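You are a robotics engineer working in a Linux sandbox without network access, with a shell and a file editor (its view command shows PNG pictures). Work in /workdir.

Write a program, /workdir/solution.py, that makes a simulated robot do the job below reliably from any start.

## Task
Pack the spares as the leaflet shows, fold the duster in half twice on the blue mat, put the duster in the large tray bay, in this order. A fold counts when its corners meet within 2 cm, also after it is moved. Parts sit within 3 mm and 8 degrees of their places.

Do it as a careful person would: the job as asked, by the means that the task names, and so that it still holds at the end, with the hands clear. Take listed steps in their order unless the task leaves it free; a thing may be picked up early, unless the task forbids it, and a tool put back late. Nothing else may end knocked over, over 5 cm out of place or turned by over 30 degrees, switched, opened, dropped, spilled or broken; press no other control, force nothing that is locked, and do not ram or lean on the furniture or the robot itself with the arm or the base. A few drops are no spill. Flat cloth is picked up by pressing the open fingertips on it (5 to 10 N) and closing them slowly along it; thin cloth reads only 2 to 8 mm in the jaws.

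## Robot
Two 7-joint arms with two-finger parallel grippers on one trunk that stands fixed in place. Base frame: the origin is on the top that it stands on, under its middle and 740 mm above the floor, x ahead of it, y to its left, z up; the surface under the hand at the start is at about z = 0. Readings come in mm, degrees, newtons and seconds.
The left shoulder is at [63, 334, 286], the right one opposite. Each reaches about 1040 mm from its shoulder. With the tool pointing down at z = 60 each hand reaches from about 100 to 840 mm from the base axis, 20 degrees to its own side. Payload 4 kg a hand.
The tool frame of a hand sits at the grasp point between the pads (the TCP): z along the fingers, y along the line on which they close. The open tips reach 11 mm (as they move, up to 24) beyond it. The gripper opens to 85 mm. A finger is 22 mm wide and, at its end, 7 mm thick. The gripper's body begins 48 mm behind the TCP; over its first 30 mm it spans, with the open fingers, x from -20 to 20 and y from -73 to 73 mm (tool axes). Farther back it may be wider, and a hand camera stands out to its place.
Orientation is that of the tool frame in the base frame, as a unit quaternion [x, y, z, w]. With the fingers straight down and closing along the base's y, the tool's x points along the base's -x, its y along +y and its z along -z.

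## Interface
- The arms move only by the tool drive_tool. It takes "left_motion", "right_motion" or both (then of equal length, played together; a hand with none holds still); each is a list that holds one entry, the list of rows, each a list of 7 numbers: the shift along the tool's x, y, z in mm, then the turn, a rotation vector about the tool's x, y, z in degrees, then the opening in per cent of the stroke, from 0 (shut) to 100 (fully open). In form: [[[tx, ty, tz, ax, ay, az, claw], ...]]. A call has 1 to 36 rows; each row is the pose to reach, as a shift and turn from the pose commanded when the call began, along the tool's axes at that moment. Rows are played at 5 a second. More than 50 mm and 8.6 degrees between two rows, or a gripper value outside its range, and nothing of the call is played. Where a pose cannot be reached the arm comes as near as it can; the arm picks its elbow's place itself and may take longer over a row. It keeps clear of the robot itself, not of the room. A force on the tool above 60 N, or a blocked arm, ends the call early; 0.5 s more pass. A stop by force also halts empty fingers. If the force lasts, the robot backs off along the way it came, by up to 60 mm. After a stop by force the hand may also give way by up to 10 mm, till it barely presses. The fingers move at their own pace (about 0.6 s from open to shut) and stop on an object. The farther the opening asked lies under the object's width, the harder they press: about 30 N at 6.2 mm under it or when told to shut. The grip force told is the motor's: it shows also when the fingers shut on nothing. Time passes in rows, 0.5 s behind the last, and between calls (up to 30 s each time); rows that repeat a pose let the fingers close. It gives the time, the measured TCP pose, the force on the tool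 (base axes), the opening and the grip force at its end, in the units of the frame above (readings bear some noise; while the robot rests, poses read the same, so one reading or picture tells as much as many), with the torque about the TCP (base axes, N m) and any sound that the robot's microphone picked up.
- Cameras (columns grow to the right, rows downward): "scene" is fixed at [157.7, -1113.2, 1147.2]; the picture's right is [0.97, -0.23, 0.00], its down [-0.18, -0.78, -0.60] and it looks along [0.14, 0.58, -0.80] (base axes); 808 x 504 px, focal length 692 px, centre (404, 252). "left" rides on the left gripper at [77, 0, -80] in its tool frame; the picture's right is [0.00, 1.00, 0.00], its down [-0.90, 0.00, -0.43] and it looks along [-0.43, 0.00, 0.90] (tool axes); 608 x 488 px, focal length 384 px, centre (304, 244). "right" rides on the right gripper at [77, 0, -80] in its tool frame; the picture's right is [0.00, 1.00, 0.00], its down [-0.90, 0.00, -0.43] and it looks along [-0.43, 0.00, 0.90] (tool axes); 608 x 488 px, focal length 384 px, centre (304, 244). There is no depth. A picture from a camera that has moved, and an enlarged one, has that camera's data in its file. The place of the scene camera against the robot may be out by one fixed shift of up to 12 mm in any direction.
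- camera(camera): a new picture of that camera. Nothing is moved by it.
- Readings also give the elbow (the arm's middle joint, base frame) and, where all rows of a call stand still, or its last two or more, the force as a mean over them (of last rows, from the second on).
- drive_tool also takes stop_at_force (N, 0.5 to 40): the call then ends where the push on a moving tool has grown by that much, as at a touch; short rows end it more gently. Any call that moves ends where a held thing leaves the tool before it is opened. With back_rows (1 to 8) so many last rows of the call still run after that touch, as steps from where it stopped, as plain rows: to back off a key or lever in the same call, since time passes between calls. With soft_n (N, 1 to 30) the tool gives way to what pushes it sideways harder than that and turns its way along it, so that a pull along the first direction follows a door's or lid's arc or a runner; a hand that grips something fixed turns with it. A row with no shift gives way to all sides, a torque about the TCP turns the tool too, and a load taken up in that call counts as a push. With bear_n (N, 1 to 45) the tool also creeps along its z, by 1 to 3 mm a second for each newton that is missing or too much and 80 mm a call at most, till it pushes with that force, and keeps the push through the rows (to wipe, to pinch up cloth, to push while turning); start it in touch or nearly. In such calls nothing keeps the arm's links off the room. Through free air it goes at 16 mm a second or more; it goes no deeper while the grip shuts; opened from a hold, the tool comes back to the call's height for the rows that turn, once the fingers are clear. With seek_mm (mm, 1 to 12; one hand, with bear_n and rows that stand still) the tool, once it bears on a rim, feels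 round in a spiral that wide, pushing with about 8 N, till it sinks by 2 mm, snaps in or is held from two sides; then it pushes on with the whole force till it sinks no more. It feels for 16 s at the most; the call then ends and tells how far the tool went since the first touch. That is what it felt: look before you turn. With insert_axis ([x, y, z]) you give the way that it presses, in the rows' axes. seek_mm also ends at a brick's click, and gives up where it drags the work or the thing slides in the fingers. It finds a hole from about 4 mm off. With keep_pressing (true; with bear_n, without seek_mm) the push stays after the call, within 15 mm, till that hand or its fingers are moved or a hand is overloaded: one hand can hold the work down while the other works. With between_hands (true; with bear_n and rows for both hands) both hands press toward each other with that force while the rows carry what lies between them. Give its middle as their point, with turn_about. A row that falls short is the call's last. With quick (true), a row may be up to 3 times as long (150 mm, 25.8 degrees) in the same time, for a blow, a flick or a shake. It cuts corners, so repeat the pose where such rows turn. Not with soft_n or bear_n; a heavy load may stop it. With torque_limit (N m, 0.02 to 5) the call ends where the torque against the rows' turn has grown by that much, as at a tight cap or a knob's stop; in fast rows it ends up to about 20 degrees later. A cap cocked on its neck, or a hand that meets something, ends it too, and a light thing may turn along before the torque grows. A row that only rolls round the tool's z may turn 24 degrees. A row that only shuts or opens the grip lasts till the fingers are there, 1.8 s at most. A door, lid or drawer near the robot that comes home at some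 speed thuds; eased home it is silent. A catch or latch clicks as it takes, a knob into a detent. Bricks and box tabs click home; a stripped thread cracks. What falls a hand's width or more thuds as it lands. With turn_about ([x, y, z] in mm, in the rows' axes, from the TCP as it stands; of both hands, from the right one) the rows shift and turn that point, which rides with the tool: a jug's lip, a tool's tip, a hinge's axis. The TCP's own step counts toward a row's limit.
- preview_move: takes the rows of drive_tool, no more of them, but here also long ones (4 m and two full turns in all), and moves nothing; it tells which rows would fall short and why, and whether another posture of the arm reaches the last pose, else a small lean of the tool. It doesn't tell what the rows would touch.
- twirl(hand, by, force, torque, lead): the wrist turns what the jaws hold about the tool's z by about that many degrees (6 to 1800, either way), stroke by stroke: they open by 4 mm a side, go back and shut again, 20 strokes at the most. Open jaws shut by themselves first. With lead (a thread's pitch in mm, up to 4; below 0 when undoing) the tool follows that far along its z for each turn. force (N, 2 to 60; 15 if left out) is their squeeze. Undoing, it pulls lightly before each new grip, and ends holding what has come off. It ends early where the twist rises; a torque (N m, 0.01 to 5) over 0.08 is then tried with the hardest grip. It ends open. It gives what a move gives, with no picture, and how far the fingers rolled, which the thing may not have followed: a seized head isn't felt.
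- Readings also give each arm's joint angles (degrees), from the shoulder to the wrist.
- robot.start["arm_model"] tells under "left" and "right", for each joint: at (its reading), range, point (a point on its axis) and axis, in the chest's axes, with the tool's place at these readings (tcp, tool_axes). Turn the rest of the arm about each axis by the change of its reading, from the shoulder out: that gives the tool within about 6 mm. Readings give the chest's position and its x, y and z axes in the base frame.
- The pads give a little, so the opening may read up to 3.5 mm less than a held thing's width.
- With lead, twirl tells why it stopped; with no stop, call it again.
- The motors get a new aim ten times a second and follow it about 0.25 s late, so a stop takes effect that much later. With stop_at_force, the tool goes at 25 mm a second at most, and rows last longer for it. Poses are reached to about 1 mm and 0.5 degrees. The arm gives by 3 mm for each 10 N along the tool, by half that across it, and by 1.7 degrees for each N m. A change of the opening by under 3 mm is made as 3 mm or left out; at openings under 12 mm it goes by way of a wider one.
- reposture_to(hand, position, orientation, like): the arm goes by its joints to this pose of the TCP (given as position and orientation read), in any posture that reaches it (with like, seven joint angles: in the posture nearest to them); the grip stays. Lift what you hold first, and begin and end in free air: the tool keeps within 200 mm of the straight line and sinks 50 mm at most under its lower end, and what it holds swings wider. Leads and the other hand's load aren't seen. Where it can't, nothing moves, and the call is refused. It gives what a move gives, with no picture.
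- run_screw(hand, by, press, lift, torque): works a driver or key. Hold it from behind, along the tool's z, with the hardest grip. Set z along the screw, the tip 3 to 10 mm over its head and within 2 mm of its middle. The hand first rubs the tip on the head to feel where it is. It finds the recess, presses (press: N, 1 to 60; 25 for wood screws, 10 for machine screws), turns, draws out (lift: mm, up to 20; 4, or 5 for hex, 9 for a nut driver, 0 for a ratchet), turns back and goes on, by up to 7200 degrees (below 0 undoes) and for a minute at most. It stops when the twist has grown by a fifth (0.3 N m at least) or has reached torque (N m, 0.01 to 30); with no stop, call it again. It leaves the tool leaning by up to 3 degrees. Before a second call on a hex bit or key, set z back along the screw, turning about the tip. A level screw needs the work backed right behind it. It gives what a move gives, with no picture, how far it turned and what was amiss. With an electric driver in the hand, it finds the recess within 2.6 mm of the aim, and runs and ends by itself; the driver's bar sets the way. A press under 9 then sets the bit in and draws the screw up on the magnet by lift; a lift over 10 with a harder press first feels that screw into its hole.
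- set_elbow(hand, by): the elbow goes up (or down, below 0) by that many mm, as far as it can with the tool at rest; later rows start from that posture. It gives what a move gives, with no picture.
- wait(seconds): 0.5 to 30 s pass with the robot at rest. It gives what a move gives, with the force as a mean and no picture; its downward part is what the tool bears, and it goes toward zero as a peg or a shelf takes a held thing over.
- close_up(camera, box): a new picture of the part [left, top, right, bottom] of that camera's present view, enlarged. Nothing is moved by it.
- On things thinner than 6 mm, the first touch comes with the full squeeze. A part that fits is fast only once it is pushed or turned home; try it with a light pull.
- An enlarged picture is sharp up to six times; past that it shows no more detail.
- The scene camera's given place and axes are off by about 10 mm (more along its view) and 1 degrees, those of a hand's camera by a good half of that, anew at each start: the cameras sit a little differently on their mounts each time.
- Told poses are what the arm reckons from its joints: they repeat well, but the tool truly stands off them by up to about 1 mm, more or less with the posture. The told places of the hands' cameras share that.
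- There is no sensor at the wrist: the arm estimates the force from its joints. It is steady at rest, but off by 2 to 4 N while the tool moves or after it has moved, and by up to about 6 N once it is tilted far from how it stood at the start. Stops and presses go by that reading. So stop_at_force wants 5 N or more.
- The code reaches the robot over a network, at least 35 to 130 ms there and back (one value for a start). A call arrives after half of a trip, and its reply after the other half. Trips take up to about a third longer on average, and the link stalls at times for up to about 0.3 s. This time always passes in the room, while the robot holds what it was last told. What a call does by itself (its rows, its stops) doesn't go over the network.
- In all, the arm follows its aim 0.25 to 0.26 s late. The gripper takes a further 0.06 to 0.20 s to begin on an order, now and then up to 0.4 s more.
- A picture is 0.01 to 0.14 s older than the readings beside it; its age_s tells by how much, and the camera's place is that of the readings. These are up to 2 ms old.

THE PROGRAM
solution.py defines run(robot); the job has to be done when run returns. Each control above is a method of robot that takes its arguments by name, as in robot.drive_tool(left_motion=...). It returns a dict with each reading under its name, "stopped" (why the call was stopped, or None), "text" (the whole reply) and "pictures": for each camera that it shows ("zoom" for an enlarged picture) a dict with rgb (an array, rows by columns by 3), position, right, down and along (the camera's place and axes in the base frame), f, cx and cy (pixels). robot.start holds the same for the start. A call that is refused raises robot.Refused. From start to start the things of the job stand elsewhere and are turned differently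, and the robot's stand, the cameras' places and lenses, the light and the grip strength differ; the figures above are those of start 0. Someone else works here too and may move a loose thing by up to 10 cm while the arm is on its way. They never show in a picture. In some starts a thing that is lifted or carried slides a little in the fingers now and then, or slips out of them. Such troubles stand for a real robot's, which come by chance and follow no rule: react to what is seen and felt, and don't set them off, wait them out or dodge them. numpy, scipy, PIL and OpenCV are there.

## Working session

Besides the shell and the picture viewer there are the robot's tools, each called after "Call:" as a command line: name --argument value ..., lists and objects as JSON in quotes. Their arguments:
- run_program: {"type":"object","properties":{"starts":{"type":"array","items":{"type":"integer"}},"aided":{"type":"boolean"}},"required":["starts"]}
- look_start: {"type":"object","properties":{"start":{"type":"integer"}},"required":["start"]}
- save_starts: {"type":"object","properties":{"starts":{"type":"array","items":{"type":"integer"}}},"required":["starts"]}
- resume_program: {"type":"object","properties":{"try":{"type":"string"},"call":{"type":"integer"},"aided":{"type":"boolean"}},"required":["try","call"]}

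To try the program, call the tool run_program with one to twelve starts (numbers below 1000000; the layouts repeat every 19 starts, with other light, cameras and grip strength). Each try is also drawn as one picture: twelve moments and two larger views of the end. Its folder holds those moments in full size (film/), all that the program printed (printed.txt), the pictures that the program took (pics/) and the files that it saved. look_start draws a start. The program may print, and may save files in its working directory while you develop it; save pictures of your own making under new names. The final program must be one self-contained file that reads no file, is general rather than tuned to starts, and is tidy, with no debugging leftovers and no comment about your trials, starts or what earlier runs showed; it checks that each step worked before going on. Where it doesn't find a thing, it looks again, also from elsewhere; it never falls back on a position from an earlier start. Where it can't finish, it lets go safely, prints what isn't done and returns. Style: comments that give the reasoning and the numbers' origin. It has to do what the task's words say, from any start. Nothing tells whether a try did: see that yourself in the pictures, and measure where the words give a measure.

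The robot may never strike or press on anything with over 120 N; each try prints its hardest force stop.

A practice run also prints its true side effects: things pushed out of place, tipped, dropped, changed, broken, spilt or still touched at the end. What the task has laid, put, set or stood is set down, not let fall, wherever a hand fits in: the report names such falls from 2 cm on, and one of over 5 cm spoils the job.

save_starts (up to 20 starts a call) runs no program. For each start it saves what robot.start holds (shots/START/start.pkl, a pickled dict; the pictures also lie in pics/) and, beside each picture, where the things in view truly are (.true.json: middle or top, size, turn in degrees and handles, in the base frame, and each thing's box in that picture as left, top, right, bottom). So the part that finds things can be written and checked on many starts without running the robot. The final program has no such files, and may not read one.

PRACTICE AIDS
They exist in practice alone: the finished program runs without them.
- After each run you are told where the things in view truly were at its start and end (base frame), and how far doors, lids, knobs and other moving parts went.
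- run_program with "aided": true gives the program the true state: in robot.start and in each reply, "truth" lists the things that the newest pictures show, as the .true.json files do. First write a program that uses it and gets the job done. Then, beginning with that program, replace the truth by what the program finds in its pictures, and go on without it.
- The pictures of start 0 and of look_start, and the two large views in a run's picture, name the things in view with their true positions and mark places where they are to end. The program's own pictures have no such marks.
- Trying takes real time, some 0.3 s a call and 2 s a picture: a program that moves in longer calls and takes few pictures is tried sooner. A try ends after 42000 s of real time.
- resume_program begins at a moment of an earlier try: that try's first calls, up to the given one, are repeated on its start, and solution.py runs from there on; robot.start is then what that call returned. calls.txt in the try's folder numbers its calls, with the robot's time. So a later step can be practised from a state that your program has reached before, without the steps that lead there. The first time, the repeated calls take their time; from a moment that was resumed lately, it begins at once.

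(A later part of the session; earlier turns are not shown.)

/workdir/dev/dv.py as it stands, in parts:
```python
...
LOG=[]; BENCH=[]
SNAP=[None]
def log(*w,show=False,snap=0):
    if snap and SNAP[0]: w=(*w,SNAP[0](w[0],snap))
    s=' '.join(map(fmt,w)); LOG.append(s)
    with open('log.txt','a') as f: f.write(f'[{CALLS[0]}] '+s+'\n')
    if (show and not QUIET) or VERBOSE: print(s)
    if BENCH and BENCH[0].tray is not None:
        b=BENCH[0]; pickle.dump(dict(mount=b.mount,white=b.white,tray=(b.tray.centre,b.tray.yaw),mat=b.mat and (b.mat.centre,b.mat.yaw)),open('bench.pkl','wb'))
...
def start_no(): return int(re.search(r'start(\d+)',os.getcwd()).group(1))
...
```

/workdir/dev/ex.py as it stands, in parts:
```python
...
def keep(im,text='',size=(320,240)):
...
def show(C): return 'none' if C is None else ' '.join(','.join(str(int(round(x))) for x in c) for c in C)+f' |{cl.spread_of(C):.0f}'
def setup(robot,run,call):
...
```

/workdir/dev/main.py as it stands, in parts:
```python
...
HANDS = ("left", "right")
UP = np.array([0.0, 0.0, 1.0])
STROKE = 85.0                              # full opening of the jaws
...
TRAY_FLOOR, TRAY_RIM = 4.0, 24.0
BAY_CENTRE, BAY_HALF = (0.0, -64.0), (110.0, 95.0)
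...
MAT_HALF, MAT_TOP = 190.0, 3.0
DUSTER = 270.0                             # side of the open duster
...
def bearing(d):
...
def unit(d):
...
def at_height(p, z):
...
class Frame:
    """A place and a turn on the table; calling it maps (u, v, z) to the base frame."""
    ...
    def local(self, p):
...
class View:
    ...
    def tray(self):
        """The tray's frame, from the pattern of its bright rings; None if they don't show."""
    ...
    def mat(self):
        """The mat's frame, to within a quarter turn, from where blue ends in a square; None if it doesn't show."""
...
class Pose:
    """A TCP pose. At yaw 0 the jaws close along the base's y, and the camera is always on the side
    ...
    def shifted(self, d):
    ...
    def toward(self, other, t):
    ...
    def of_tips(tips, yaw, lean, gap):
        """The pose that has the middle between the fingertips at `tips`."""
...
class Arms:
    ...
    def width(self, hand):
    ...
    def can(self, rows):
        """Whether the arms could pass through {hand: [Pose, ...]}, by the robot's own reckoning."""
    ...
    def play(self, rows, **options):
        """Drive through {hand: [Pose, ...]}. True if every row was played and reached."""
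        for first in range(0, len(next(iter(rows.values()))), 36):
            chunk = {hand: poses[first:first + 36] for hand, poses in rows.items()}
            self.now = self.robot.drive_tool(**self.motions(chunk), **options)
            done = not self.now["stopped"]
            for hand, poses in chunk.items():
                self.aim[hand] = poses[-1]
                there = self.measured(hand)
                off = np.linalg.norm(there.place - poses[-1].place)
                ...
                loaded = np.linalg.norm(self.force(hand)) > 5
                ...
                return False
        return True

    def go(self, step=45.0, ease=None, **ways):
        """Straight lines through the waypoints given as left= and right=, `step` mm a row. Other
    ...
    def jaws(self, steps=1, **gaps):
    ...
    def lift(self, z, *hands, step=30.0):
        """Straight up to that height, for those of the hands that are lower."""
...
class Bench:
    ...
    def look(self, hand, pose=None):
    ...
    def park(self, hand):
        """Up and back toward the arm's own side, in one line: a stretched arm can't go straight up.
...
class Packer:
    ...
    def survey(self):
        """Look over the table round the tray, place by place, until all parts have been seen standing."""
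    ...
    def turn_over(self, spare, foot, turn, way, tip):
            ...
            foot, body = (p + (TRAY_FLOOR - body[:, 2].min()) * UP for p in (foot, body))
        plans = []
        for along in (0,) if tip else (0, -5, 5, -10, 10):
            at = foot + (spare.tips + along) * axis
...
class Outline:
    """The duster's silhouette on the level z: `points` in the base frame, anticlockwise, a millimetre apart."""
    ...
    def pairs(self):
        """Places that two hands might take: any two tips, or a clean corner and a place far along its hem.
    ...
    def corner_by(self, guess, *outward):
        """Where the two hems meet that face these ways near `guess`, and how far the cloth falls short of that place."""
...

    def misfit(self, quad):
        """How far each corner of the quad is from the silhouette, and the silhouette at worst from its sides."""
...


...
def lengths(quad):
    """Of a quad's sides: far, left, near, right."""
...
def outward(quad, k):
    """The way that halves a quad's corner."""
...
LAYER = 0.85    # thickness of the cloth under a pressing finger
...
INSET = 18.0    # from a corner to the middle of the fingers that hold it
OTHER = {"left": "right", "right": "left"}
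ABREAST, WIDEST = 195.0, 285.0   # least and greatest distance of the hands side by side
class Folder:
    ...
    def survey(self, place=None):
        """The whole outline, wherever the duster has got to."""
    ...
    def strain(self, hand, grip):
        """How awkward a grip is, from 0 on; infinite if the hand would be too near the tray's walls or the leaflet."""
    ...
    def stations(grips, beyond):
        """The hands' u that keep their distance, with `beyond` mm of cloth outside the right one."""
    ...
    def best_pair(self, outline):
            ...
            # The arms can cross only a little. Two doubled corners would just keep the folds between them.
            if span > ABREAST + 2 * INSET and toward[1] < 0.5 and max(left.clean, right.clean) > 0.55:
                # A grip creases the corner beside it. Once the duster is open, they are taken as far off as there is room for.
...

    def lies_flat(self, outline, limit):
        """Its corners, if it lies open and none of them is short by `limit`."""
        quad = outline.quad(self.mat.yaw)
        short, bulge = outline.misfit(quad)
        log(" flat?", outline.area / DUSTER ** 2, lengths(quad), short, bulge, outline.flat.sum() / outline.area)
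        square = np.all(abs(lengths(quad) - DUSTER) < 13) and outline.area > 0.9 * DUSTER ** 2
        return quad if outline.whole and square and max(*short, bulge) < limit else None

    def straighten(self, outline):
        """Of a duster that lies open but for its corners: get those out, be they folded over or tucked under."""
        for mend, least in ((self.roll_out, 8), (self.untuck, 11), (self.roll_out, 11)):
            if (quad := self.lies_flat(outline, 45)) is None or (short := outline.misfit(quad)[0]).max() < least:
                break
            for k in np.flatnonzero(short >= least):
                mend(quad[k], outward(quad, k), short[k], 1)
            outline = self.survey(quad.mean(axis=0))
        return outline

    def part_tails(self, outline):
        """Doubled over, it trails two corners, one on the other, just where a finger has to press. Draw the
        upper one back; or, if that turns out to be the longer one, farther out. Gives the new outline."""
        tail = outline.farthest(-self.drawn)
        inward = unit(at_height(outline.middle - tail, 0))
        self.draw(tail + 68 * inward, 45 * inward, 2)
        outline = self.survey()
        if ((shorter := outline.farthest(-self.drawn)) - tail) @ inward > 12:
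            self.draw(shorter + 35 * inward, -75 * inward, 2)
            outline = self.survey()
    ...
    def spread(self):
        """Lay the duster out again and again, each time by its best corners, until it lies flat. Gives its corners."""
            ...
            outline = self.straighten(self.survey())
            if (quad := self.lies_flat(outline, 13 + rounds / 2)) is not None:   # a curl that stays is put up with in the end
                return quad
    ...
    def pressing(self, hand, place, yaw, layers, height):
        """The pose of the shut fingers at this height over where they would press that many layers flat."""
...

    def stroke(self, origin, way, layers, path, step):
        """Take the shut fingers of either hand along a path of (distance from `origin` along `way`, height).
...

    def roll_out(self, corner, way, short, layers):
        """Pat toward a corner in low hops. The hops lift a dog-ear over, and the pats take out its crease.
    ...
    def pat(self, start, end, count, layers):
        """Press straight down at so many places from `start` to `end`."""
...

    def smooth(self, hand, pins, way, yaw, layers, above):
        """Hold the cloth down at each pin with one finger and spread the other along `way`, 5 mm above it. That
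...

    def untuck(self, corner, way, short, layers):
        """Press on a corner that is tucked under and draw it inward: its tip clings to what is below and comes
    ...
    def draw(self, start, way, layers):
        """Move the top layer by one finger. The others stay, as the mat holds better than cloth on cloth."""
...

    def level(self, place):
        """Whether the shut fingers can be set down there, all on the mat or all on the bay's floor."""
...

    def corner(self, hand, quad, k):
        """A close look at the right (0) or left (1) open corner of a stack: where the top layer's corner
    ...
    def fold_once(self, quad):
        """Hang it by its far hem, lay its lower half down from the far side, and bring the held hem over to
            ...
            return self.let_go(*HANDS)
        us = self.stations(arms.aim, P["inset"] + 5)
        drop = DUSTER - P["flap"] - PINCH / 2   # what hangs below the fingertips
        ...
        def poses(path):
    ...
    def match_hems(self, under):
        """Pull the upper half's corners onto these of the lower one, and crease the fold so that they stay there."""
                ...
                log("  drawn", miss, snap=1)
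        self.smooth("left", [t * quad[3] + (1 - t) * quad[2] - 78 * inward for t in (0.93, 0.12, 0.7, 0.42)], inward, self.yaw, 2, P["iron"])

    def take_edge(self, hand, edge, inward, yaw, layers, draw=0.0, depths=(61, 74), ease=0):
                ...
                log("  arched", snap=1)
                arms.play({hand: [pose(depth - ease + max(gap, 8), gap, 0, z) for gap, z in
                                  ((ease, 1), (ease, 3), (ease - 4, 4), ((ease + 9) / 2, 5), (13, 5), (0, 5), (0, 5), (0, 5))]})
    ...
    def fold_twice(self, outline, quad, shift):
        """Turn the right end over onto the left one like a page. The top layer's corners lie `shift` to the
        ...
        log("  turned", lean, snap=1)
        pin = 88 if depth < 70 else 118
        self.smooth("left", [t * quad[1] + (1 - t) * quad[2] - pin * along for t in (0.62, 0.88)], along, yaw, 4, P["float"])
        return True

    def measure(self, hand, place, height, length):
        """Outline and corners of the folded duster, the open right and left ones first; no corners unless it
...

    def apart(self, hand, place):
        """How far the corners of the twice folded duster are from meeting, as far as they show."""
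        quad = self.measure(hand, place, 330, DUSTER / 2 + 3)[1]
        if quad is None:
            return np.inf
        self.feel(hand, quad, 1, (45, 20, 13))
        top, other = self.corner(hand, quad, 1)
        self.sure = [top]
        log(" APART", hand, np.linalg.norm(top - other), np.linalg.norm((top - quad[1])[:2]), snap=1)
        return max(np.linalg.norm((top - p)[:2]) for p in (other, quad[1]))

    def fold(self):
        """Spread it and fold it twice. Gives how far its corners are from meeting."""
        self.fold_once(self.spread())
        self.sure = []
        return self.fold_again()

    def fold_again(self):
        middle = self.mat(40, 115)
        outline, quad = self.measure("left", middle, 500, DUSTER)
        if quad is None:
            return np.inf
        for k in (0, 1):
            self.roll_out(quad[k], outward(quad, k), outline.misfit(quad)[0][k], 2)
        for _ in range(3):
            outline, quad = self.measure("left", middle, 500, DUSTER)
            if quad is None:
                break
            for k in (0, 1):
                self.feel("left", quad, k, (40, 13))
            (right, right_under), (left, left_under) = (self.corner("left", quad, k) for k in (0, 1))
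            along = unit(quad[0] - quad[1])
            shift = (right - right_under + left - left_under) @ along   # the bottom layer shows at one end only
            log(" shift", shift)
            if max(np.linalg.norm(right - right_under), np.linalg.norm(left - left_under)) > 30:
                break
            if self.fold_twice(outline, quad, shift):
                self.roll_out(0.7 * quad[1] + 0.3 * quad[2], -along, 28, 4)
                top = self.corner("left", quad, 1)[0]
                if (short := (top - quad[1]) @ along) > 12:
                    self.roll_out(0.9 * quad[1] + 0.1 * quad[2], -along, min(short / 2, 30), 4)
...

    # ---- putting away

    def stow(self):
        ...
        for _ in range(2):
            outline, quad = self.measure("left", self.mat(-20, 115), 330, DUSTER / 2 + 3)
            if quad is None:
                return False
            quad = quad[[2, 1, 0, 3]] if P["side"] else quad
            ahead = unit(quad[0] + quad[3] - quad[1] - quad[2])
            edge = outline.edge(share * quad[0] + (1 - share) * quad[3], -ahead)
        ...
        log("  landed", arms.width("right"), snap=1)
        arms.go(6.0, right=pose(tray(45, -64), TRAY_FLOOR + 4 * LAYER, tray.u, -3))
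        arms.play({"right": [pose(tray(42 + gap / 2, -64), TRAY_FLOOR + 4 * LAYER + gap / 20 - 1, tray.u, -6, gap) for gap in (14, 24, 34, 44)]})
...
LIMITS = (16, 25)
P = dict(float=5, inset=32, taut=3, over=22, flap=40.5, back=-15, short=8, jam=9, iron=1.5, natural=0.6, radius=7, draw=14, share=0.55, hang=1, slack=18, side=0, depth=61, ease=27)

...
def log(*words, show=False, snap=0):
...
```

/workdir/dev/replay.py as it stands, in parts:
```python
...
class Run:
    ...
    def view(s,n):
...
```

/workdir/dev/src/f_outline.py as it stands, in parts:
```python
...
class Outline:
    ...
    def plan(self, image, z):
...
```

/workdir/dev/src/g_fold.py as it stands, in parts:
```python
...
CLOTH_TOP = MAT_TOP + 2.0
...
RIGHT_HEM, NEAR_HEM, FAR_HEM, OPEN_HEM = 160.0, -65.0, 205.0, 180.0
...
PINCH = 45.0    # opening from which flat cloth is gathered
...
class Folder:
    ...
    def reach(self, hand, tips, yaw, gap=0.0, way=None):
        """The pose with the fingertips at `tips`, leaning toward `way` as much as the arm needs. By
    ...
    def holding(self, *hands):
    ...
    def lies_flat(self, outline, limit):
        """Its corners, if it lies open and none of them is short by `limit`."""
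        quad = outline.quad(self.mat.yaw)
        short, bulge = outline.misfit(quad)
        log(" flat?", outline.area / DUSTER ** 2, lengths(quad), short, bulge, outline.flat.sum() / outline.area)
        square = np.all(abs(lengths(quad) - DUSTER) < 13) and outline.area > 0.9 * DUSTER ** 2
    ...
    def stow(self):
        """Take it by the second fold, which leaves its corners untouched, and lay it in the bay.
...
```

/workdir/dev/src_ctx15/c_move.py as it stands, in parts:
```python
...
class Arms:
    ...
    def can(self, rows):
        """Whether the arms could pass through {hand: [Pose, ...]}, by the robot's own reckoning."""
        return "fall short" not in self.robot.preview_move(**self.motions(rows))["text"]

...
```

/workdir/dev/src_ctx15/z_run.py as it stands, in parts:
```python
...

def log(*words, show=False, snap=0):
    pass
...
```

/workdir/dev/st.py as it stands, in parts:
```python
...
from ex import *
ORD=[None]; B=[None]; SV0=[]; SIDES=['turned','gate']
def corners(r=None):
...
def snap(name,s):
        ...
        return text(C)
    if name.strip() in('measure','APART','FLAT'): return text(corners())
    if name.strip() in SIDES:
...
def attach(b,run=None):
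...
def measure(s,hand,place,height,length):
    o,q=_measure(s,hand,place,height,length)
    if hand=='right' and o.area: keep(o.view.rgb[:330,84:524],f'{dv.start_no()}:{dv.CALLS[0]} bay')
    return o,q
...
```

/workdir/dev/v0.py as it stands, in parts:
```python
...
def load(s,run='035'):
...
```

View /workdir/tmp/m.png

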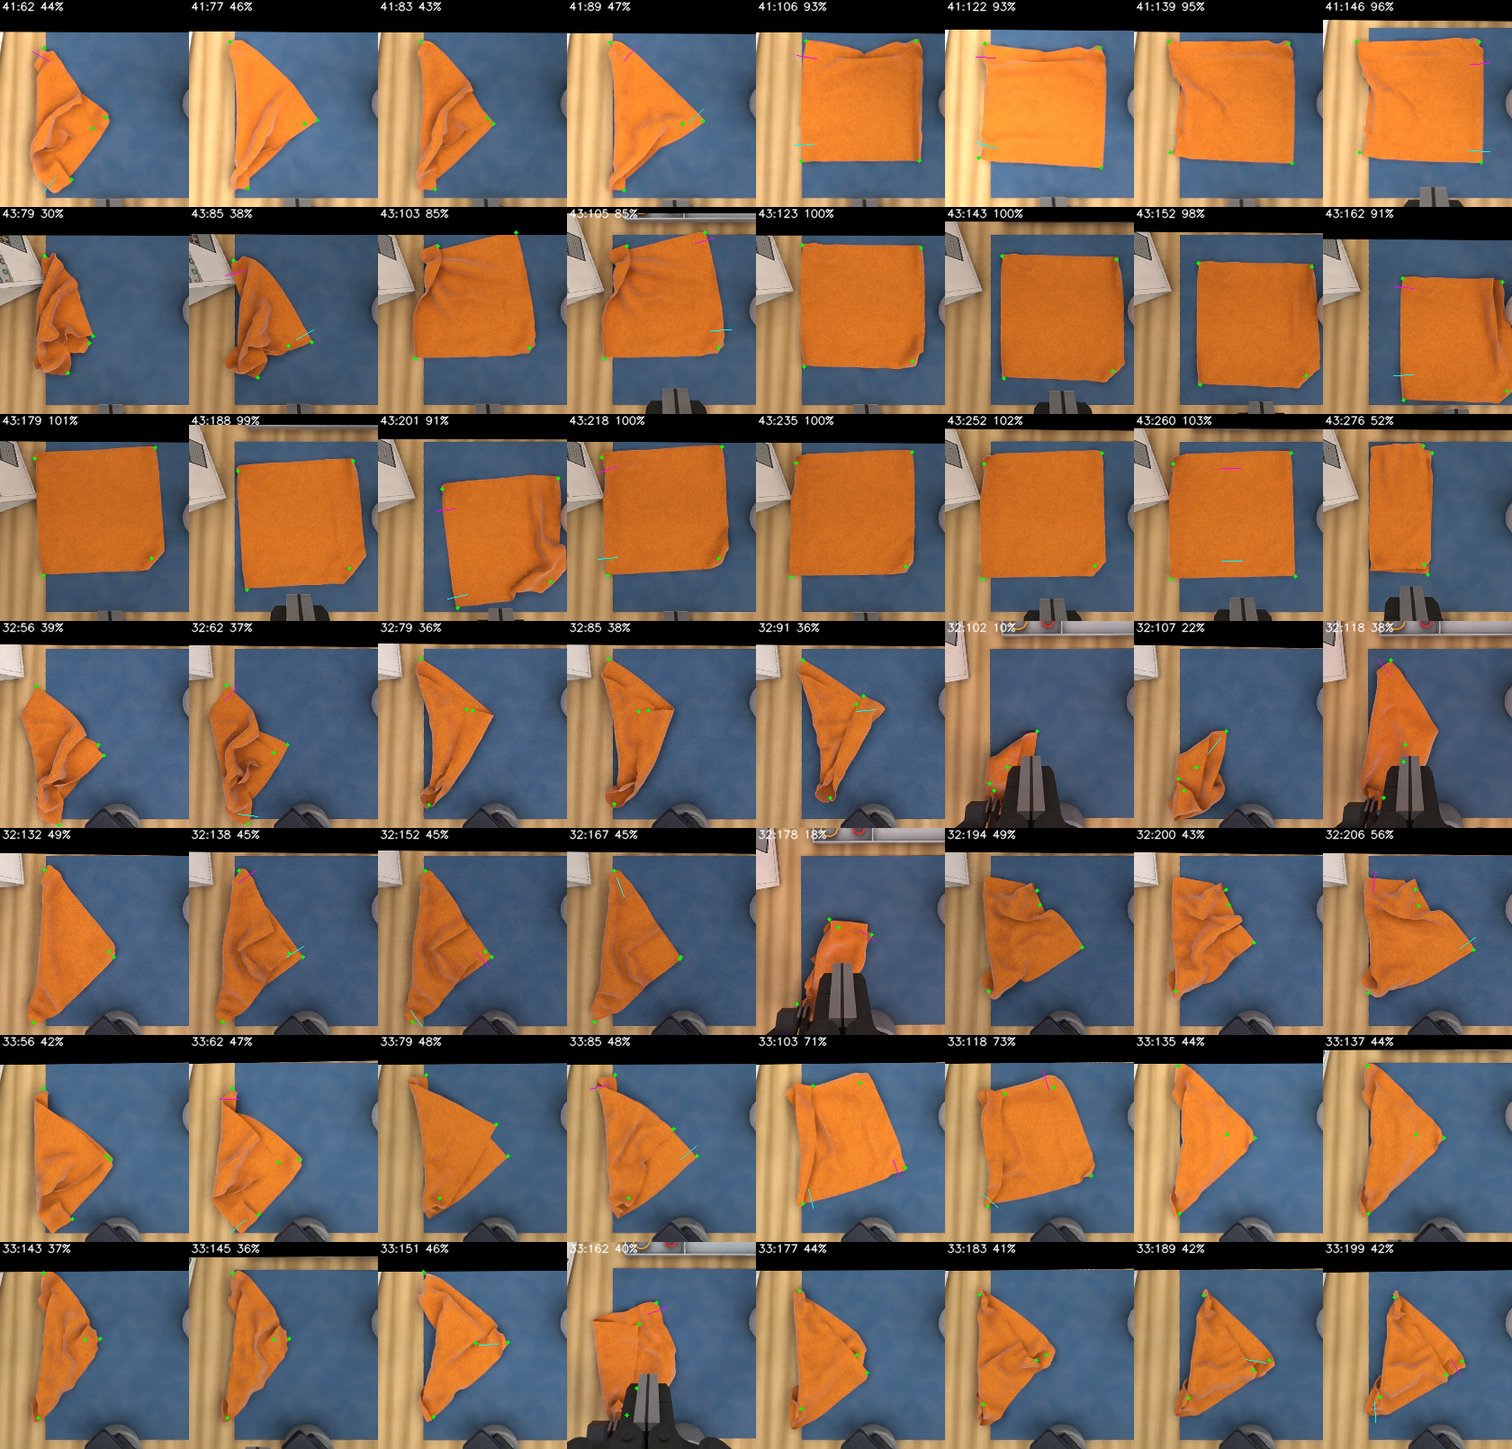

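```bash
cd /workdir; python3 - <<'E'
p='dev/src/g_fold.py'; s=open(p).read()
def swap(a,b,new):
    global s
    i=s.index(a); j=s.index(b,i); s=s[:i]+new+s[j:]
swap('    def lies_flat(','    def part_tails(','''    def lies_flat(self, outline, limit):
        """Its corners and how short of each the cloth is, if it lies open and nothing is amiss by `limit`."""
        quad, short = outline.true_quad(self.mat.yaw)
        bulge = outline.misfit(quad)[1]
        log(" flat?", outline.area / DUSTER ** 2, lengths(quad), short, bulge, outline.flat.sum() / outline.area)
        if outline.whole and outline.area > 0.88 * DUSTER ** 2 and max(*short, bulge - 12, *abs(lengths(quad) - DUSTER - 1)) < limit:
            return quad, short
        return None, short

    def straighten(self, outline):
        """Of a duster that lies open but for its corners: get those out, be they folded over or tucked under."""
        for mend, least in ((self.sweep_out, 15), (self.roll_out, 8), (self.untuck, 11), (self.roll_out, 11)):
            quad, short = self.lies_flat(outline, 45)
            if quad is None:
                break
            faults = [(quad[k], outward(quad, k), short[k]) for k in np.flatnonzero(short >= least)]
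            if mend == self.untuck and self.drawn is not None:   # the hem that was held may be tucked under as a whole
                for k, j in ((k, j) for k in np.flatnonzero(short < least) for j in (k ^ 1, 3 - k)):
                    way, lack = unit(quad[k] - quad[j]), DUSTER + 1 - np.linalg.norm(quad[k] - quad[j])
                    if way @ self.drawn > 0.8 and least <= lack < 30:
                        faults.append((quad[k] + 20 * unit(quad[j ^ 2] - quad[k]), way, max(lack, 14)))
            for fault in faults:
                mend(*fault, 1)
            outline = self.survey(quad.mean(axis=0)) if faults else outline
        return outline

''')
s=s.replace("if (quad := self.lies_flat(outline, 13 + rounds / 2)) is not None:","if (quad := self.lies_flat(outline, 11 + rounds / 2)[0]) is not None:")
s=s.replace("if span > ABREAST + 2 * INSET and toward[1]","if ABREAST + 2 * INSET < span < longest and toward[1]")
s=s.replace('''        plans = []
        for left, right in outline.pairs():''','''        plans, longest = [], DUSTER + 30 if outline.area > 0.6 * DUSTER ** 2 else np.inf   # opposite corners would halve it
        for left, right in outline.pairs():''')
swap('    def stroke(','    def roll_out(','''    def work(self, way, poses, step, *yaws):
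        """With whichever hand can, and its jaws along `way` if it can: go through poses(hand, yaw), the first
        and last of which are in free air."""
        square = sorted((y for y in bearing(way) + (-90, 90, 270, 450) if -25 < y < 295), key=lambda y: abs(y - 130))
        for hand in HANDS:
            self.bench.park(OTHER[hand])
            for yaw in (*square, *yaws):
                rows = poses(hand, yaw)
                above = rows[0].shifted(45 * UP)
                if self.strain(hand, rows[len(rows) // 2]) < np.inf and self.arms.can({hand: [above, rows[2], rows[-2]]}):
                    self.arms.go(**{hand: [above, rows[0]]})
                    self.arms.go(step, -self.mat.v, **{hand: rows[1:]})
                    self.arms.lift(90, hand, step=45.0)
                    return
        log("  no stroke")

    def stroke(self, origin, way, layers, path, step):
        """Take the shut fingers of either hand along a path of (distance from `origin` along `way`, height).
        The arm gives 3 mm at 10 N, so that a height of -1 presses lightly and one of -3 firmly."""
        path = (path[0][0], 25), *path, (path[-1][0], 25)
        self.work(way, lambda hand, yaw: [self.pressing(hand, origin + d * way, yaw, layers, z) for d, z in path], step, self.yaw)

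''')
swap('    def smooth(','    def untuck(','''    def smooth(self, pin, way, layers, above):
        """Hold the cloth down at `pin` with one finger and spread the other along `way`, that far `above` it.
        5 mm above, it rolls out a hem that lies curled back; lower, it irons a fold."""
        def pose(yaw, gap, z):   # the hand leans so that only the first finger presses
            lean = np.arcsin(above / (gap + 7))
            tips = at_height(pin, MAT_TOP + LAYER * layers + z) + (gap / 2 + 7) * (np.cos(lean) * way + np.sin(lean) * UP)
            return Pose.of_tips(tips, yaw, np.degrees(lean) * way, gap)
        path = [(14, 25), (14, 4), *((gap, -2) for gap in np.linspace(14, STROKE, 13)), (STROKE, -2), (STROKE, 25)]
        self.work(way, lambda hand, yaw: [pose(yaw, *step) for step in path], 11.0)
        log("  smoothed", snap=1)

    def sweep_out(self, corner, way, short, layers):
        """Roll out a large curl, which would rather push the whole duster along than open."""
        self.smooth(corner - max(2 * short + 30, 92) * way, way, layers, 5.0)

''')
swap('    def level(','    def corner(','')
s=s.replace('''        self.smooth("left", [t * quad[3] + (1 - t) * quad[2] - 78 * inward for t in (0.93, 0.12, 0.7, 0.42)], inward, self.yaw, 2, P["iron"])
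''','''        for t in (0.93, 0.12, 0.68, 0.4):
            self.smooth(t * quad[3] + (1 - t) * quad[2] - 78 * inward, inward, 2, 1.5)
''')
s=s.replace('''        pin = 88 if depth < 70 else 118
        self.smooth("left", [t * quad[1] + (1 - t) * quad[2] - pin * along for t in (0.62, 0.88)], along, yaw, 4, P["float"])
''','''        for t in (0.62, 0.88):
            self.smooth(t * quad[1] + (1 - t) * quad[2] - (92 if depth < 70 else 118) * along, along, 4, 5.0)
''')
swap('    def apart(','    # ---- putting away','''    def apart(self, hand, place):
        """How far the corners of the twice folded duster are from meeting, as far as they show."""
        quad = self.measure(hand, place, 330, DUSTER / 2 + 3)[1]
        if quad is None:
            return np.inf
        top, other = self.corner(hand, quad, 1)
        self.sure = [top]
        log(" APART", hand, np.linalg.norm(top - other), np.linalg.norm((top - quad[1])[:2]), snap=1)
        return max(np.linalg.norm((top - p)[:2]) for p in (other, quad[1]))

    def match_page(self, quad):
        """The turned page is laid a little short, since it can be pulled but not pushed. Pull its corner onto the quad's."""
        along = unit(quad[1] - quad[0])
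        for _ in range(2):
            top = self.corner("left", quad, 1)[0]
            miss = at_height(quad[1] + P["lead"] * along - top, 0)
            if np.linalg.norm(miss) < 7 or miss @ along < 0:
                break
            if miss @ along > 32:
                self.sweep_out(0.9 * quad[1] + 0.1 * quad[2], along, miss @ along / 2, 4)
            else:
                self.draw(top - 38 * outward(quad, 1), miss, 4)
                log("  drawn", self.mat.local(miss + self.mat.centre), snap=1)

    def fold(self):
        """Spread it and fold it twice. Gives how far its corners are from meeting."""
        under = self.fold_once(self.spread())
        self.sure = []
        if under is None:
            return np.inf
        self.match_hems(under)
        along = unit(under[0] - under[1])
        for _ in range(3):
            outline, quad = self.measure("left", under.mean(axis=0) - DUSTER / 4 * self.mat.v, 500, DUSTER)
            if quad is None:
                break
            tops = np.array([self.corner("left", quad, k)[0] for k in (0, 1)])
            log(" HALF", *np.linalg.norm((tops - under)[:, :2], axis=1))
            if np.linalg.norm((tops - under)[:, :2], axis=1).max() > P["half"]:
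                break
            quad[:2] = (tops + under) / 2
            if self.fold_twice(outline, quad, (tops - under)[0] @ along):
                self.match_page(quad)
                return self.apart("left", (quad[1] + quad[2]) / 2 + DUSTER / 4 * along)
        return np.inf

''')
s=s.replace('''self.mat(-20, 115), 330''','''self.mat(-45, 110), 330''').replace('''            quad = quad[[2, 1, 0, 3]] if P["side"] else quad
''','')
swap('''        arms.go(6.0, right=pose(tray(45, -64), TRAY_FLOOR''','''        return True

    def in_bay''','''        arms.jaws(3, right=40.0)
        arms.lift(120, "right")
        log("  opened", snap=1)
        self.pat(tray(25, -64), tray(60, -64), 3, 6)
''')
s=s.replace("pose(depth - ease + max(gap, 8), gap, 0, z)",'pose(depth - P["mix"] * (ease - max(gap, 8)), gap, 0, z)')
s=s.replace("P = dict(float=5, ","P = dict(mix=0.65, lead=0, half=45, ").replace("back=-15,","back=-10,").replace(" iron=1.5,","").replace("side=0, ","")
s=s.replace('''self.stations(arms.aim, P["inset"] + 5)''','''self.stations(arms.aim, P["inset"] + 8)''')
open(p,'w').write(s)
p='dev/src/f_outline.py'; s=open(p).read()
s=s.replace('''    def misfit(''','''    def true_quad(self, yaw):
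        """The same by the hems near each corner alone, and how far the cloth falls short of each."""
        quad = self.quad(yaw)
        found = [self.corner_by(quad[k], unit(quad[k] - quad[k ^ 1]), unit(quad[k] - quad[3 - k])) for k in range(4)]
        return tuple(map(np.array, zip(*found)))

    def misfit(''')
open(p,'w').write(s)
E
bash dev/build.sh; python3 -m pyflakes dev/main.py 2>/dev/null; python3 -c "
import sys; sys.path.insert(0,'dev'); import main; print(main.P)"; grep -n "def fold_once" -A42 dev/src/g_fold.py; cat dev/replay.py | head -30
```

```text
{'mix': 0.65, 'lead': 0, 'half': 45, 'inset': 32, 'taut': 3, 'over': 22, 'flap': 40.5, 'back': -10, 'short': 8, 'jam': 9, 'natural': 0.6, 'radius': 7, 'draw': 14, 'share': 0.55, 'hang': 1, 'slack': 18, 'depth': 61, 'ease': 27}
415:    def fold_once(self, quad):
416-        """Hang it by its far hem, lay its lower half down from the far side, and bring the held hem over to
417-        the other one. Gives the right and left corners of the lower half, or None."""
418-        mat, arms = self.mat, self.arms
419-        along = unit(quad[0] - quad[1])
420-        inward, yaw = np.cross(along, UP), 135 + wrap(bearing(along) + 45)
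421-        grips = {hand: self.reach(hand, corner + P["inset"] * way + P["flap"] * inward, yaw, PINCH)
422-                 for hand, corner, way in (("left", quad[1], along), ("right", quad[0], -along))}
423-        arms.go(**self.ready())
424-        if not self.pinch(grips):
425-            return self.let_go(*HANDS)
426-        us = self.stations(arms.aim, P["inset"] + 8)
427-        drop = DUSTER - P["flap"] - PINCH / 2   # what hangs below the fingertips
428-        arms.go(20.0, **self.raising(arms.aim, us, drop + 35))
429-        self.track(us, [(200, drop + 30)])
430-        self.track(us, [(197, drop - 2), (150, drop - 13), (85, drop - 42), (20, drop - 92), (P["back"], drop - 130), (75, drop - 130)], 12.0)
431-        under = {hand: Outline(self.bench.look(hand), CLOTH_TOP).corner_by(mat(us[hand] + P["inset"] * side, OPEN_HEM), side * mat.u, mat.v)
432-                 for hand, side in (("right", 1), ("left", -1))}
433-        log("  lower", *(x for c in under.values() for x in (mat.local(c[0]), c[1])), snap=1)
434-        shift = np.mean([mat.local(under[hand][0])[0] - us[hand] for hand in HANDS])
435-
436-        def poses(path):
437-            return {hand: [self.reach(hand, mat(us[hand] + shift + (P['taut'] if hand == 'right' else -P['taut']), mat.local(under[hand][0])[1] - P["flap"] - P["short"] - PINCH / 2 + ahead + max(gap, 4) / 2, z),
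438-                                      self.yaw, gap) for ahead, z, gap in path] for hand in HANDS}
439-        floor = MAT_TOP + 2 * LAYER
440-        arms.go(10.0, **poses([(-15, 56, 0), (P["over"], 36, 0), (P["over"], 22, 0), (6, 10, 0), (0, floor + 2, 0), (0, floor - 1, 0)]))
441-        log("  down", arms.width("left"), arms.width("right"), snap=1)
442-        arms.play(poses([(0, floor - 1, gap) for gap in (14, 22, 30, 38, PINCH, PINCH)]))
443-        log("  unpinched", snap=1)
444-        arms.lift(130, *HANDS, step=15.0)
445-        log("  laid", snap=1)
446-        return np.array([under[hand][0] for hand in ("right", "left")])
447-
448-    def match_hems(self, under):
449-        """Pull the upper half's corners onto these of the lower one, and crease the fold so that they stay there."""
450-        along = unit(under[0] - under[1])
451-        inward = np.cross(along, UP)
452-        quad = np.array([*under, *(under[::-1] + DUSTER / 2 * inward)])
453-        self.pat(quad[0] + P["flap"] * inward - 14 * along, quad[1] + P["flap"] * inward + 14 * along, 7, 2)
454-        for k in (0, 1):
455-            top = self.corner("left", quad, k)[0]
456-            if (miss := (top - quad[k]) @ inward) > 5:
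457-                self.draw(quad[k] + (miss + 45) * inward + 20 * along * (2 * k - 1), -(miss - 2) * inward, 2)
import sys,glob,json,os,re,pickle; sys.path.insert(0,'/workdir/dev')
import numpy as np, cv2, main
from main import *
from PIL import Image
np.set_printoptions(precision=1,suppress=True,linewidth=170)
def pic(f):
    d=json.load(open(f[:-4]+'.json')); d=d.get('camera',d) if isinstance(d.get('camera'),dict) else d
    d['rgb']=np.array(Image.open(f).convert('RGB')); return d
class Run:
    def __init__(s,name):
        s.dir='/workdir/runs/'+name; s.files=sorted(glob.glob(s.dir+'/pics/*.png'),key=lambda f:int(os.path.basename(f).split('_')[0]))
        s.files=[f for f in s.files if '/000_' not in f]
        b=s.b=Bench.__new__(Bench); b.mount={h:np.zeros(6) for h in HANDS}; b.white={h:np.ones(3) for h in HANDS}
        if os.path.exists(s.dir+'/bench.pkl'):
            d=pickle.load(open(s.dir+'/bench.pkl','rb')); b.mount,b.white=d['mount'],d['white']; b.tray=Frame(*d['tray']); b.mat=d.get('mat') and Frame(*d['mat'])
        else:
            it=iter(s.files); b.look=lambda hand,pose=None: View(pic(next(it)),b.mount[hand],b.white[hand]); b.park=lambda h:None
            b.get_bearings()
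        s.nums=[int(l.split()[0]) for l in open(s.dir+'/calls.txt') if 'camera' in l or 'close_up' in l][-len(s.files):]
    def view(s,n):
        f=s.files[s.nums.index(n)]; h='left' if 'left' in f[-9:] else 'right'
        return View(pic(f),s.b.mount[h],s.b.white[h])
def sheet(ims,cols,out='/workdir/tmp/m.png',size=None):
    ims=[np.clip(i,0,255).astype(np.uint8) for i in ims]; ims=[np.dstack([i]*3) if i.ndim==2 else i for i in ims]
    size=size or ims[0].shape[1::-1]; ims=[cv2.resize(i,size,interpolation=cv2.INTER_AREA) for i in ims]
    while len(ims)%cols: ims.append(0*ims[0])
    Image.fromarray(np.vstack([np.hstack(ims[i:i+cols]) for i in range(0,len(ims),cols)])).save(out)
```

```bash
cd /workdir; cat > tmp/t1.py <<'E'
import sys; sys.path.insert(0,'/workdir/dev')
from replay import *
for run,ns in (('177_start41',(106,122,139,146,217)),('177_start43',(103,123,143,152,179,218,252,260)),('177_start34',(87,)),('177_start38',(86,)),('177_start35',(104,))):
    r=Run(run); L={d[0]:d[1] for d in pickle.load(open(r.dir+'/looks.pkl','rb'))}
    for n in ns:
        o=Outline(r.view(n),5); q=o.quad(r.b.mat.yaw); t,s=o.true_quad(r.b.mat.yaw); C=L[n]
        print(run[-2:],n,lengths(q).round(),o.misfit(q)[0].round(),round(o.misfit(q)[1]),'|',lengths(t).round(),s.round(),round(o.misfit(t)[1]),'true',np.linalg.norm(t[:,None]-C,axis=2).min(1).round())
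E
python3 tmp/t1.py
```

```text
41 106 [258. 266. 251. 266.] [7. 5. 0. 3.] 19 | [262. 264. 260. 263.] [6. 1. 3. 5.] 25 true [ 8.  4.  3. 19.]
41 122 [247. 270. 259. 266.] [ 6.  3.  3. 11.] 10 | [252. 269. 261. 265.] [3. 4. 1. 9.] 10 true [ 7.  8.  3. 18.]
41 139 [257. 260. 271. 261.] [ 0.  4.  5. 10.] 18 | [260. 260. 267. 273.] [2. 7. 0. 8.] 25 true [ 5. 18.  3. 17.]
41 146 [256. 257. 278. 263.] [ 2.  3.  5. 11.] 16 | [260. 259. 273. 274.] [1. 7. 0. 8.] 26 true [ 4. 18.  2.  9.]
41 217 [258. 275. 277. 263.] [6. 8. 4. 7.] 9 | [262. 268. 273. 265.] [1. 5. 1. 4.] 5 true [5. 7. 3. 4.]
43 103 [237. 293. 280. 206.] [11. 16. 24. 13.] 19 | [242. 269. 268. 215.] [15.  3. 11.  6.] 21 true [39. 15. 15.  2.]Traceback (most recent call last):
  File "/workdir/tmp/t1.py", line 6, in <module>
    o=Outline(r.view(n),5); q=o.quad(r.b.mat.yaw); t,s=o.true_quad(r.b.mat.yaw); C=L[n]
              ~~~~~~^^^
  File "/workdir/dev/replay.py", line 21, in view
    f=s.files[s.nums.index(n)]; h='left' if 'left' in f[-9:] else 'right'
              ~~~~~~~~~~~~^^^
ValueError: 123 is not in list
```

```bash
cd /workdir; sed -i 's/    for n in ns:/    for n in ns:\n        m=min(r.nums,key=lambda x:abs(x-n+.1))/; s/r.view(n)/r.view(m)/' tmp/t1.py; python3 tmp/t1.py | tail -11
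```

```text
43 103 [237. 293. 280. 206.] [11. 16. 24. 13.] 19 | [242. 269. 268. 215.] [15.  3. 11.  6.] 21 true [39. 15. 15.  2.]
43 123 [268. 273. 272. 274.] [ 4.  6. 23.  9.] 17 | [269. 270. 272. 271.] [ 3.  7. 20.  8.] 15 true [ 3. 14. 28.  7.]
43 143 [270. 274. 276. 268.] [ 4.  5. 28. 10.] 19 | [272. 271. 276. 264.] [ 3.  8. 23.  8.] 16 true [ 2. 14. 30. 11.]
43 152 [269. 277. 275. 259.] [ 4.  5. 37.  5.] 25 | [270. 272. 261. 259.] [ 3.  7. 19.  9.] 15 true [ 3. 14. 31. 12.]
43 179 [268. 279. 274. 273.] [ 2.  4. 30.  5.] 21 | [270. 278. 273. 273.] [ 3.  5. 27.  7.] 19 true [19. 13. 37.  6.]
43 218 [272. 277. 272. 263.] [ 1.  6. 21.  7.] 15 | [272. 273. 272. 263.] [ 3.  0. 22.  5.] 16 true [20. 11. 31.  5.]
43 252 [272. 278. 278. 270.] [10.  2. 20.  5.] 13 | [274. 275. 277. 264.] [ 8.  0. 19.  4.] 13 true [30.  8. 31.  5.]
43 260 [273. 277. 277. 270.] [10.  2.  3.  6.] 8 | [274. 275. 276. 264.] [7. 0. 2. 5.] 7 true [29.  8.  3.  5.]
34 87 [273. 258. 262. 274.] [4. 4. 1. 4.] 10 | [270. 261. 255. 271.] [1. 3. 4. 3.] 9 true [ 5.  4.  2. 11.]
38 86 [272. 260. 270. 274.] [1. 5. 1. 5.] 11 | [272. 264. 270. 273.] [0. 7. 3. 3.] 11 true [ 4.  6.  3. 10.]
35 104 [278. 276. 260. 271.] [8. 3. 7. 4.] 7 | [274. 273. 263. 266.] [3. 2. 5. 7.] 7 true [ 3.  5.  6. 18.]
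```

```bash
cd /workdir; python3 - <<'E'
p='dev/src/f_outline.py'; s=open(p).read()
i=s.index('    def true_quad'); j=s.index('    def misfit('); s=s[:i]+s[j:]
open(p,'w').write(s)
p='dev/src/g_fold.py'; s=open(p).read()
def swap(a,b,new):
    global s
    i=s.index(a); j=s.index(b,i); s=s[:i]+new+s[j:]
s=s.replace('''        quad, short = outline.true_quad(self.mat.yaw)
        bulge = outline.misfit(quad)[1]
''','''        quad = outline.quad(self.mat.yaw)
        short, bulge = outline.misfit(quad)
''').replace("*abs(lengths(quad) - DUSTER - 1)) < limit","*abs(lengths(quad) - DUSTER - 1) - 3) < limit").replace("11 + rounds / 2","8 + rounds / 2").replace("(self.untuck, 11), (self.roll_out, 11)","(self.untuck, 9), (self.roll_out, 9)").replace("and least <= lack < 30","and 11 < lack < 30")
swap('''        under = {hand: Outline(''','''        floor = MAT_TOP + 2''','''        sides = {"right": 1, "left": -1}
        due = np.array([mat(us[hand] + P["inset"] * side, OPEN_HEM, CLOTH_TOP) for hand, side in sides.items()])
        outlines = [Outline(self.bench.look(hand), CLOTH_TOP) for hand in sides]
        under, found = due, self.holding(*HANDS) and all(outline.area for outline in outlines)
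        if found:
            under, short = map(np.array, zip(*(outline.corner_by(place, side * mat.u, mat.v) for outline, place, side in zip(outlines, due, (1, -1)))))
            log("  lower", *mat.local(under), short, snap=1)
            found = abs(mat.local(under) - mat.local(due)).max() < 35
        (right, far_right), (left, far_left) = mat.local(under if found else due)
        shift, hems = (right + left - sum(us.values())) / 2, {"right": far_right, "left": far_left}

        def poses(path):
            return {hand: [self.reach(hand, mat(us[hand] + shift + P["taut"] * side, hems[hand] - P["flap"] - P["short"] - PINCH / 2 + ahead + max(gap, 4) / 2, z),
                                      self.yaw, gap) for ahead, z, gap in path] for hand, side in sides.items()}
''')
s=s.replace('return np.array([under[hand][0] for hand in ("right", "left")])','return under if found else None')
s=s.replace('''        log("  down", arms.width("left"), arms.width("right"), snap=1)
''','').replace('''        log("  unpinched", snap=1)
''','')
open(p,'w').write(s)
p='dev/st.py'; s=open(p).read()
s=s.replace("SIDES=['turned','gate']","SIDES=['turned']").replace("'APART','FLAT'","'APART','FLAT','lower'")
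s=s.replace("""    if hand=='right' and o.area: keep(""","""    if length>200 and o.area: keep(o.view.plan(o.view.rgb,Frame(place,s.mat.yaw+90),8,160,1)[40:280],f'{dv.start_no()}:{dv.CALLS[0]} half')
    if hand=='right' and o.area: keep(""")
open(p,'w').write(s)
E
bash dev/build.sh
cat > solution.py <<'E'
import sys; sys.path.insert(0,'/workdir/dev')
from st import *
def run(robot):
    b,F,a,mat=setup(robot,'175_start24',98); attach(b); main.P.update(slack=30,hang=0,share=.5)
    F.fold()
    if F.stow(): F.apart('right',b.tray(*BAY_CENTRE))
    print('\n'.join(l for l in dv.LOG if 'truth' not in l))
E
```

```text
(no output)
```

Call:
resume_program --try "175_start24" --call 98 --aided true

```text
start 24: the program ran to its end; ended at 380 s after 83 calls; force stops 0; side effects: none; picture: runs/184_start24/film.png
truly, at the start (base frame, mm): spares tray middle [389.0, -438.0, 12.0], turned -45.0 degrees; red wire nozzle middle [598.0, -587.0, 23.0], turned -48.0 degrees; yellow wire nozzle middle [369.0, -655.0, 23.0], turned -57.0 degrees; green wire nozzle middle [518.0, -644.0, 23.0], turned -29.0 degrees; spare sensor middle [605.0, -453.0, 23.0], turned -54.0 degrees; oil dropper middle [685.0, -488.0, 37.0], turned -17.0 degrees; grease pot middle [466.0, -682.0, 16.0], turned -34.0 degrees; test wire spool middle [532.0, -559.0, 17.0], turned -41.0 degrees; fuse pack middle [566.0, -499.0, 16.0], turned -11.0 degrees; duster middle [184.0, -192.0, 23.0], its own corners [[86.0, -217.0, 16.0], [173.0, -241.0, 5.0], [193.0, -240.0, 18.0], [220.0, -118.0, 4.0]], 24% lying open; blue mat top [159.0, -202.0, 3.0], turned -45.0 degrees; large tray bay top [344.0, -483.0, 4.0], turned -45.0 degrees; leaflet middle [588.0, -138.0, 133.0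], turned -33.0 degrees
truly, at the end (base frame, mm): spares tray middle [389.0, -438.0, 12.0], turned -45.0 degrees; red wire nozzle middle [598.0, -587.0, 23.0], turned -48.0 degrees; yellow wire nozzle middle [369.0, -655.0, 23.0], turned -57.0 degrees; green wire nozzle middle [518.0, -644.0, 23.0], turned -29.0 degrees; spare sensor middle [605.0, -453.0, 23.0], turned -54.0 degrees; oil dropper middle [685.0, -488.0, 37.0], turned -17.0 degrees; grease pot middle [466.0, -682.0, 16.0], turned -34.0 degrees; test wire spool middle [532.0, -559.0, 17.0], turned -41.0 degrees; fuse pack middle [566.0, -499.0, 16.0], turned -11.0 degrees; duster middle [257.0, -140.0, 6.0], its own corners [[396.0, -201.0, 7.0], [393.0, -199.0, 8.0], [215.0, 1.0, 20.0], [216.0, 5.0, 4.0]], 49% lying open; blue mat top [159.0, -202.0, 3.0], turned -45.0 degrees; large tray bay top [344.0, -483.0, 4.0], turned -45.0 degrees; leaflet middle [595.0, -132.0, 133.0], turned -35.0 degrees
 flat? 1 [272.4 272.  274.1 263.6] [2.  6.2 4.2 1.6] 9.56 0.95
 flat? 1 [272.4 272.  274.1 263.6] [2.  6.2 4.2 1.6] 9.56 0.95
 flat? 1 [272.4 272.  274.1 263.6] [2.  6.2 4.2 1.6] 9.56 0.95
 flat? 1 [272.4 272.  274.1 263.6] [2.  6.2 4.2 1.6] 9.56 0.95
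 flat? 1 [272.4 272.  274.1 263.6] [2.  6.2 4.2 1.6] 9.56 0.95
 FLAT 230 160,-83,4 162,192,5 -111,177,20 -106,-82,20 |384
  pinched ('l', 28, 2.0) ('r', 29, 4.0)
  lower [164.5 169.6] [-111.2  182.7] [0.7 5. ] 168,164,15 152,83,52 -117,97,60 -104,184,4 |296
  laid 169,165,12 162,155,8 -104,178,18 -104,184,4 |274
  patted 168,165,12 162,155,8 -104,174,21 -104,184,4 |273
  corner 0 [164.5 169.6] [160.  156.3] [165.8 165.5] 168,165,12 162,155,8 -104,174,21 -104,184,4 |273
  drawn 13.52 169,166,8 159,167,10 -104,174,21 -104,184,4 |274
  corner 1 [-111.2  182.7] [-104.3  170.8] [-103.6  185.8] 169,166,8 159,167,10 -104,174,21 -104,184,4 |274
  drawn 11.53 169,166,8 159,167,10 -101,184,19 -104,184,4 |274
  smoothed 169,166,8 162,165,10 -101,184,19 -104,184,4 |274
  smoothed 169,166,8 162,165,10 -101,180,20 -104,184,4 |274
  smoothed 169,166,7 164,165,8 -102,181,20 -104,184,4 |274
  smoothed 169,166,7 165,165,8 -102,181,20 -104,184,4 |274
 measure [272.7 134.9 276.3 133.4] [0.3 3.6 3.5 2. ] 2.9 True 169,166,7 165,165,8 -102,181,20 -104,184,4 |274
  corner 0 [164.6 168. ] [161.7 165.4] [167.  166.4] 169,166,7 165,165,8 -102,181,20 -104,184,4 |274
  corner 1 [-107.5  186.2] [-103.5  178.5] [-104.1  186. ] 169,166,7 165,165,8 -102,181,20 -104,184,4 |274
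 HALF 5.07 8.76
  no take
 measure [272.8 135.3 276.1 133. ] [0.4 4.  3.7 1.9] 3.19 True 169,166,7 165,165,8 -102,181,20 -104,184,4 |274
  corner 0 [164.1 167.2] [162.7 166. ] [166.6 166.1] 169,166,7 165,165,8 -102,181,20 -104,184,4 |274
  corner 1 [-108.   185.9] [-105.8  177.2] [-104.   185.7] 169,166,7 165,165,8 -102,181,20 -104,184,4 |274
 HALF 4.05 7.7
  no take
 measure [272.8 134.3 273.1 132.5] [0.7 4.1 3.4 1.2] 4.04 True 169,166,7 165,165,8 -102,181,20 -104,184,4 |274
  corner 0 [164.2 167.6] [162.  165.7] [166.6 166.9] 169,166,7 165,165,8 -102,181,20 -104,184,4 |274
  corner 1 [-108.   185.9] [-105.8  177.1] [-104.   185.7] 169,166,7 165,165,8 -102,181,20 -104,184,4 |274
 HALF 4.65 7.76
  no take
 measure [177.8 133.2 185.2 137.8] [1.8 4.  0.9 3.2] 2.81 False 169,166,7 165,165,8 -102,181,20 -104,184,4 |274
```

```bash
cd /workdir; python3 dev/shots.py 0.9 4 '184_*'
```

```text
(no output)
```

View /workdir/tmp/m.png

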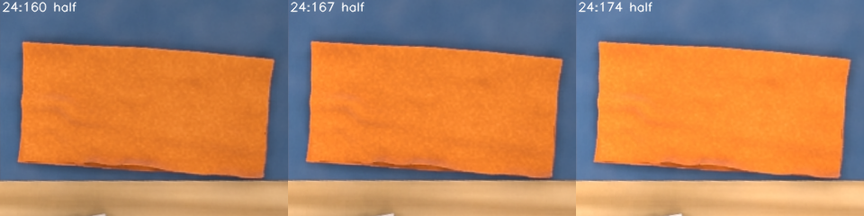

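```bash
cd /workdir; python3 - <<'E'
p='dev/src/c_move.py'; s=open(p).read()
s=s.replace('''        return "fall short" not in self.robot''','''        # A row turns the shorter way round, so the way there is split in two.
        rows = {hand: [self.aim[hand].toward(poses[0], 0.5), *poses] for hand, poses in rows.items()}
        return "fall short" not in self.robot''')
open(p,'w').write(s)
p='dev/src/g_fold.py'; s=open(p).read()
s=s.replace('''self.stations(arms.aim, P["inset"] + 8)''','''self.stations(arms.aim, P["inset"] + 12)''')
s=s.replace('''        log(" flat?", outline.area / DUSTER ** 2, lengths(quad), short, bulge, outline.flat.sum() / outline.area)
''','''        log(" flat?", outline.area / DUSTER ** 2, lengths(quad), short, bulge, once=1)
''')
open(p,'w').write(s)
p='dev/src/z_run.py'; s=open(p).read(); s=s.replace("def log(*words, show=False, snap=0):","def log(*words, show=False, snap=0, once=0):"); open(p,'w').write(s)
p='dev/dv.py'; s=open(p).read(); s=s.replace("def log(*w,show=False,snap=0):","def log(*w,show=False,snap=0,once=0):").replace("s=' '.join(map(fmt,w)); LOG.append(s)","s=' '.join(map(fmt,w))\n    if once and LOG and LOG[-1]==s: return\n    LOG.append(s)"); open(p,'w').write(s)
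E
bash dev/build.sh; cat dev/sp.py
```

```text
import re,sys,glob
for f in sorted(glob.glob(f'/workdir/runs/{sys.argv[1]}/log.txt'),key=lambda f:int(re.search(r'start(\d+)',f).group(1))):
    print(re.search(r'start(\d+)',f).group(1), end=': '); last=None
    for l in open(f):
        n=[float(x) for x in re.findall(r'-?\d+\.?\d*',l)][1:]
        if 'flat?' in l:
            t=f'{n[0]:.2f}'[1:] if n[0]<.995 else '1'
            if n[0]>.88: t+=f'/{max(n[5:9]):.0f}/{min(n[1:5]):.0f}'
            if t!=last: print(t,end=' ')
            last=t
        elif ' pair' in l: print('P'+('f' if min(n[6],n[8])>130 else 'n' if max(n[6],n[8])<20 else ''),end=' '); last=None
        elif ' drag' in l: print('D',end=' '); last=None
        elif ' tail' in l: print('t',end=' ')
        elif 'singly' in l: print('singly',end=' ')
        elif 'REDO' in l or 'FLAT' in l: print('\n   ',*l.split()[1:3],end=': ')
    print()
```

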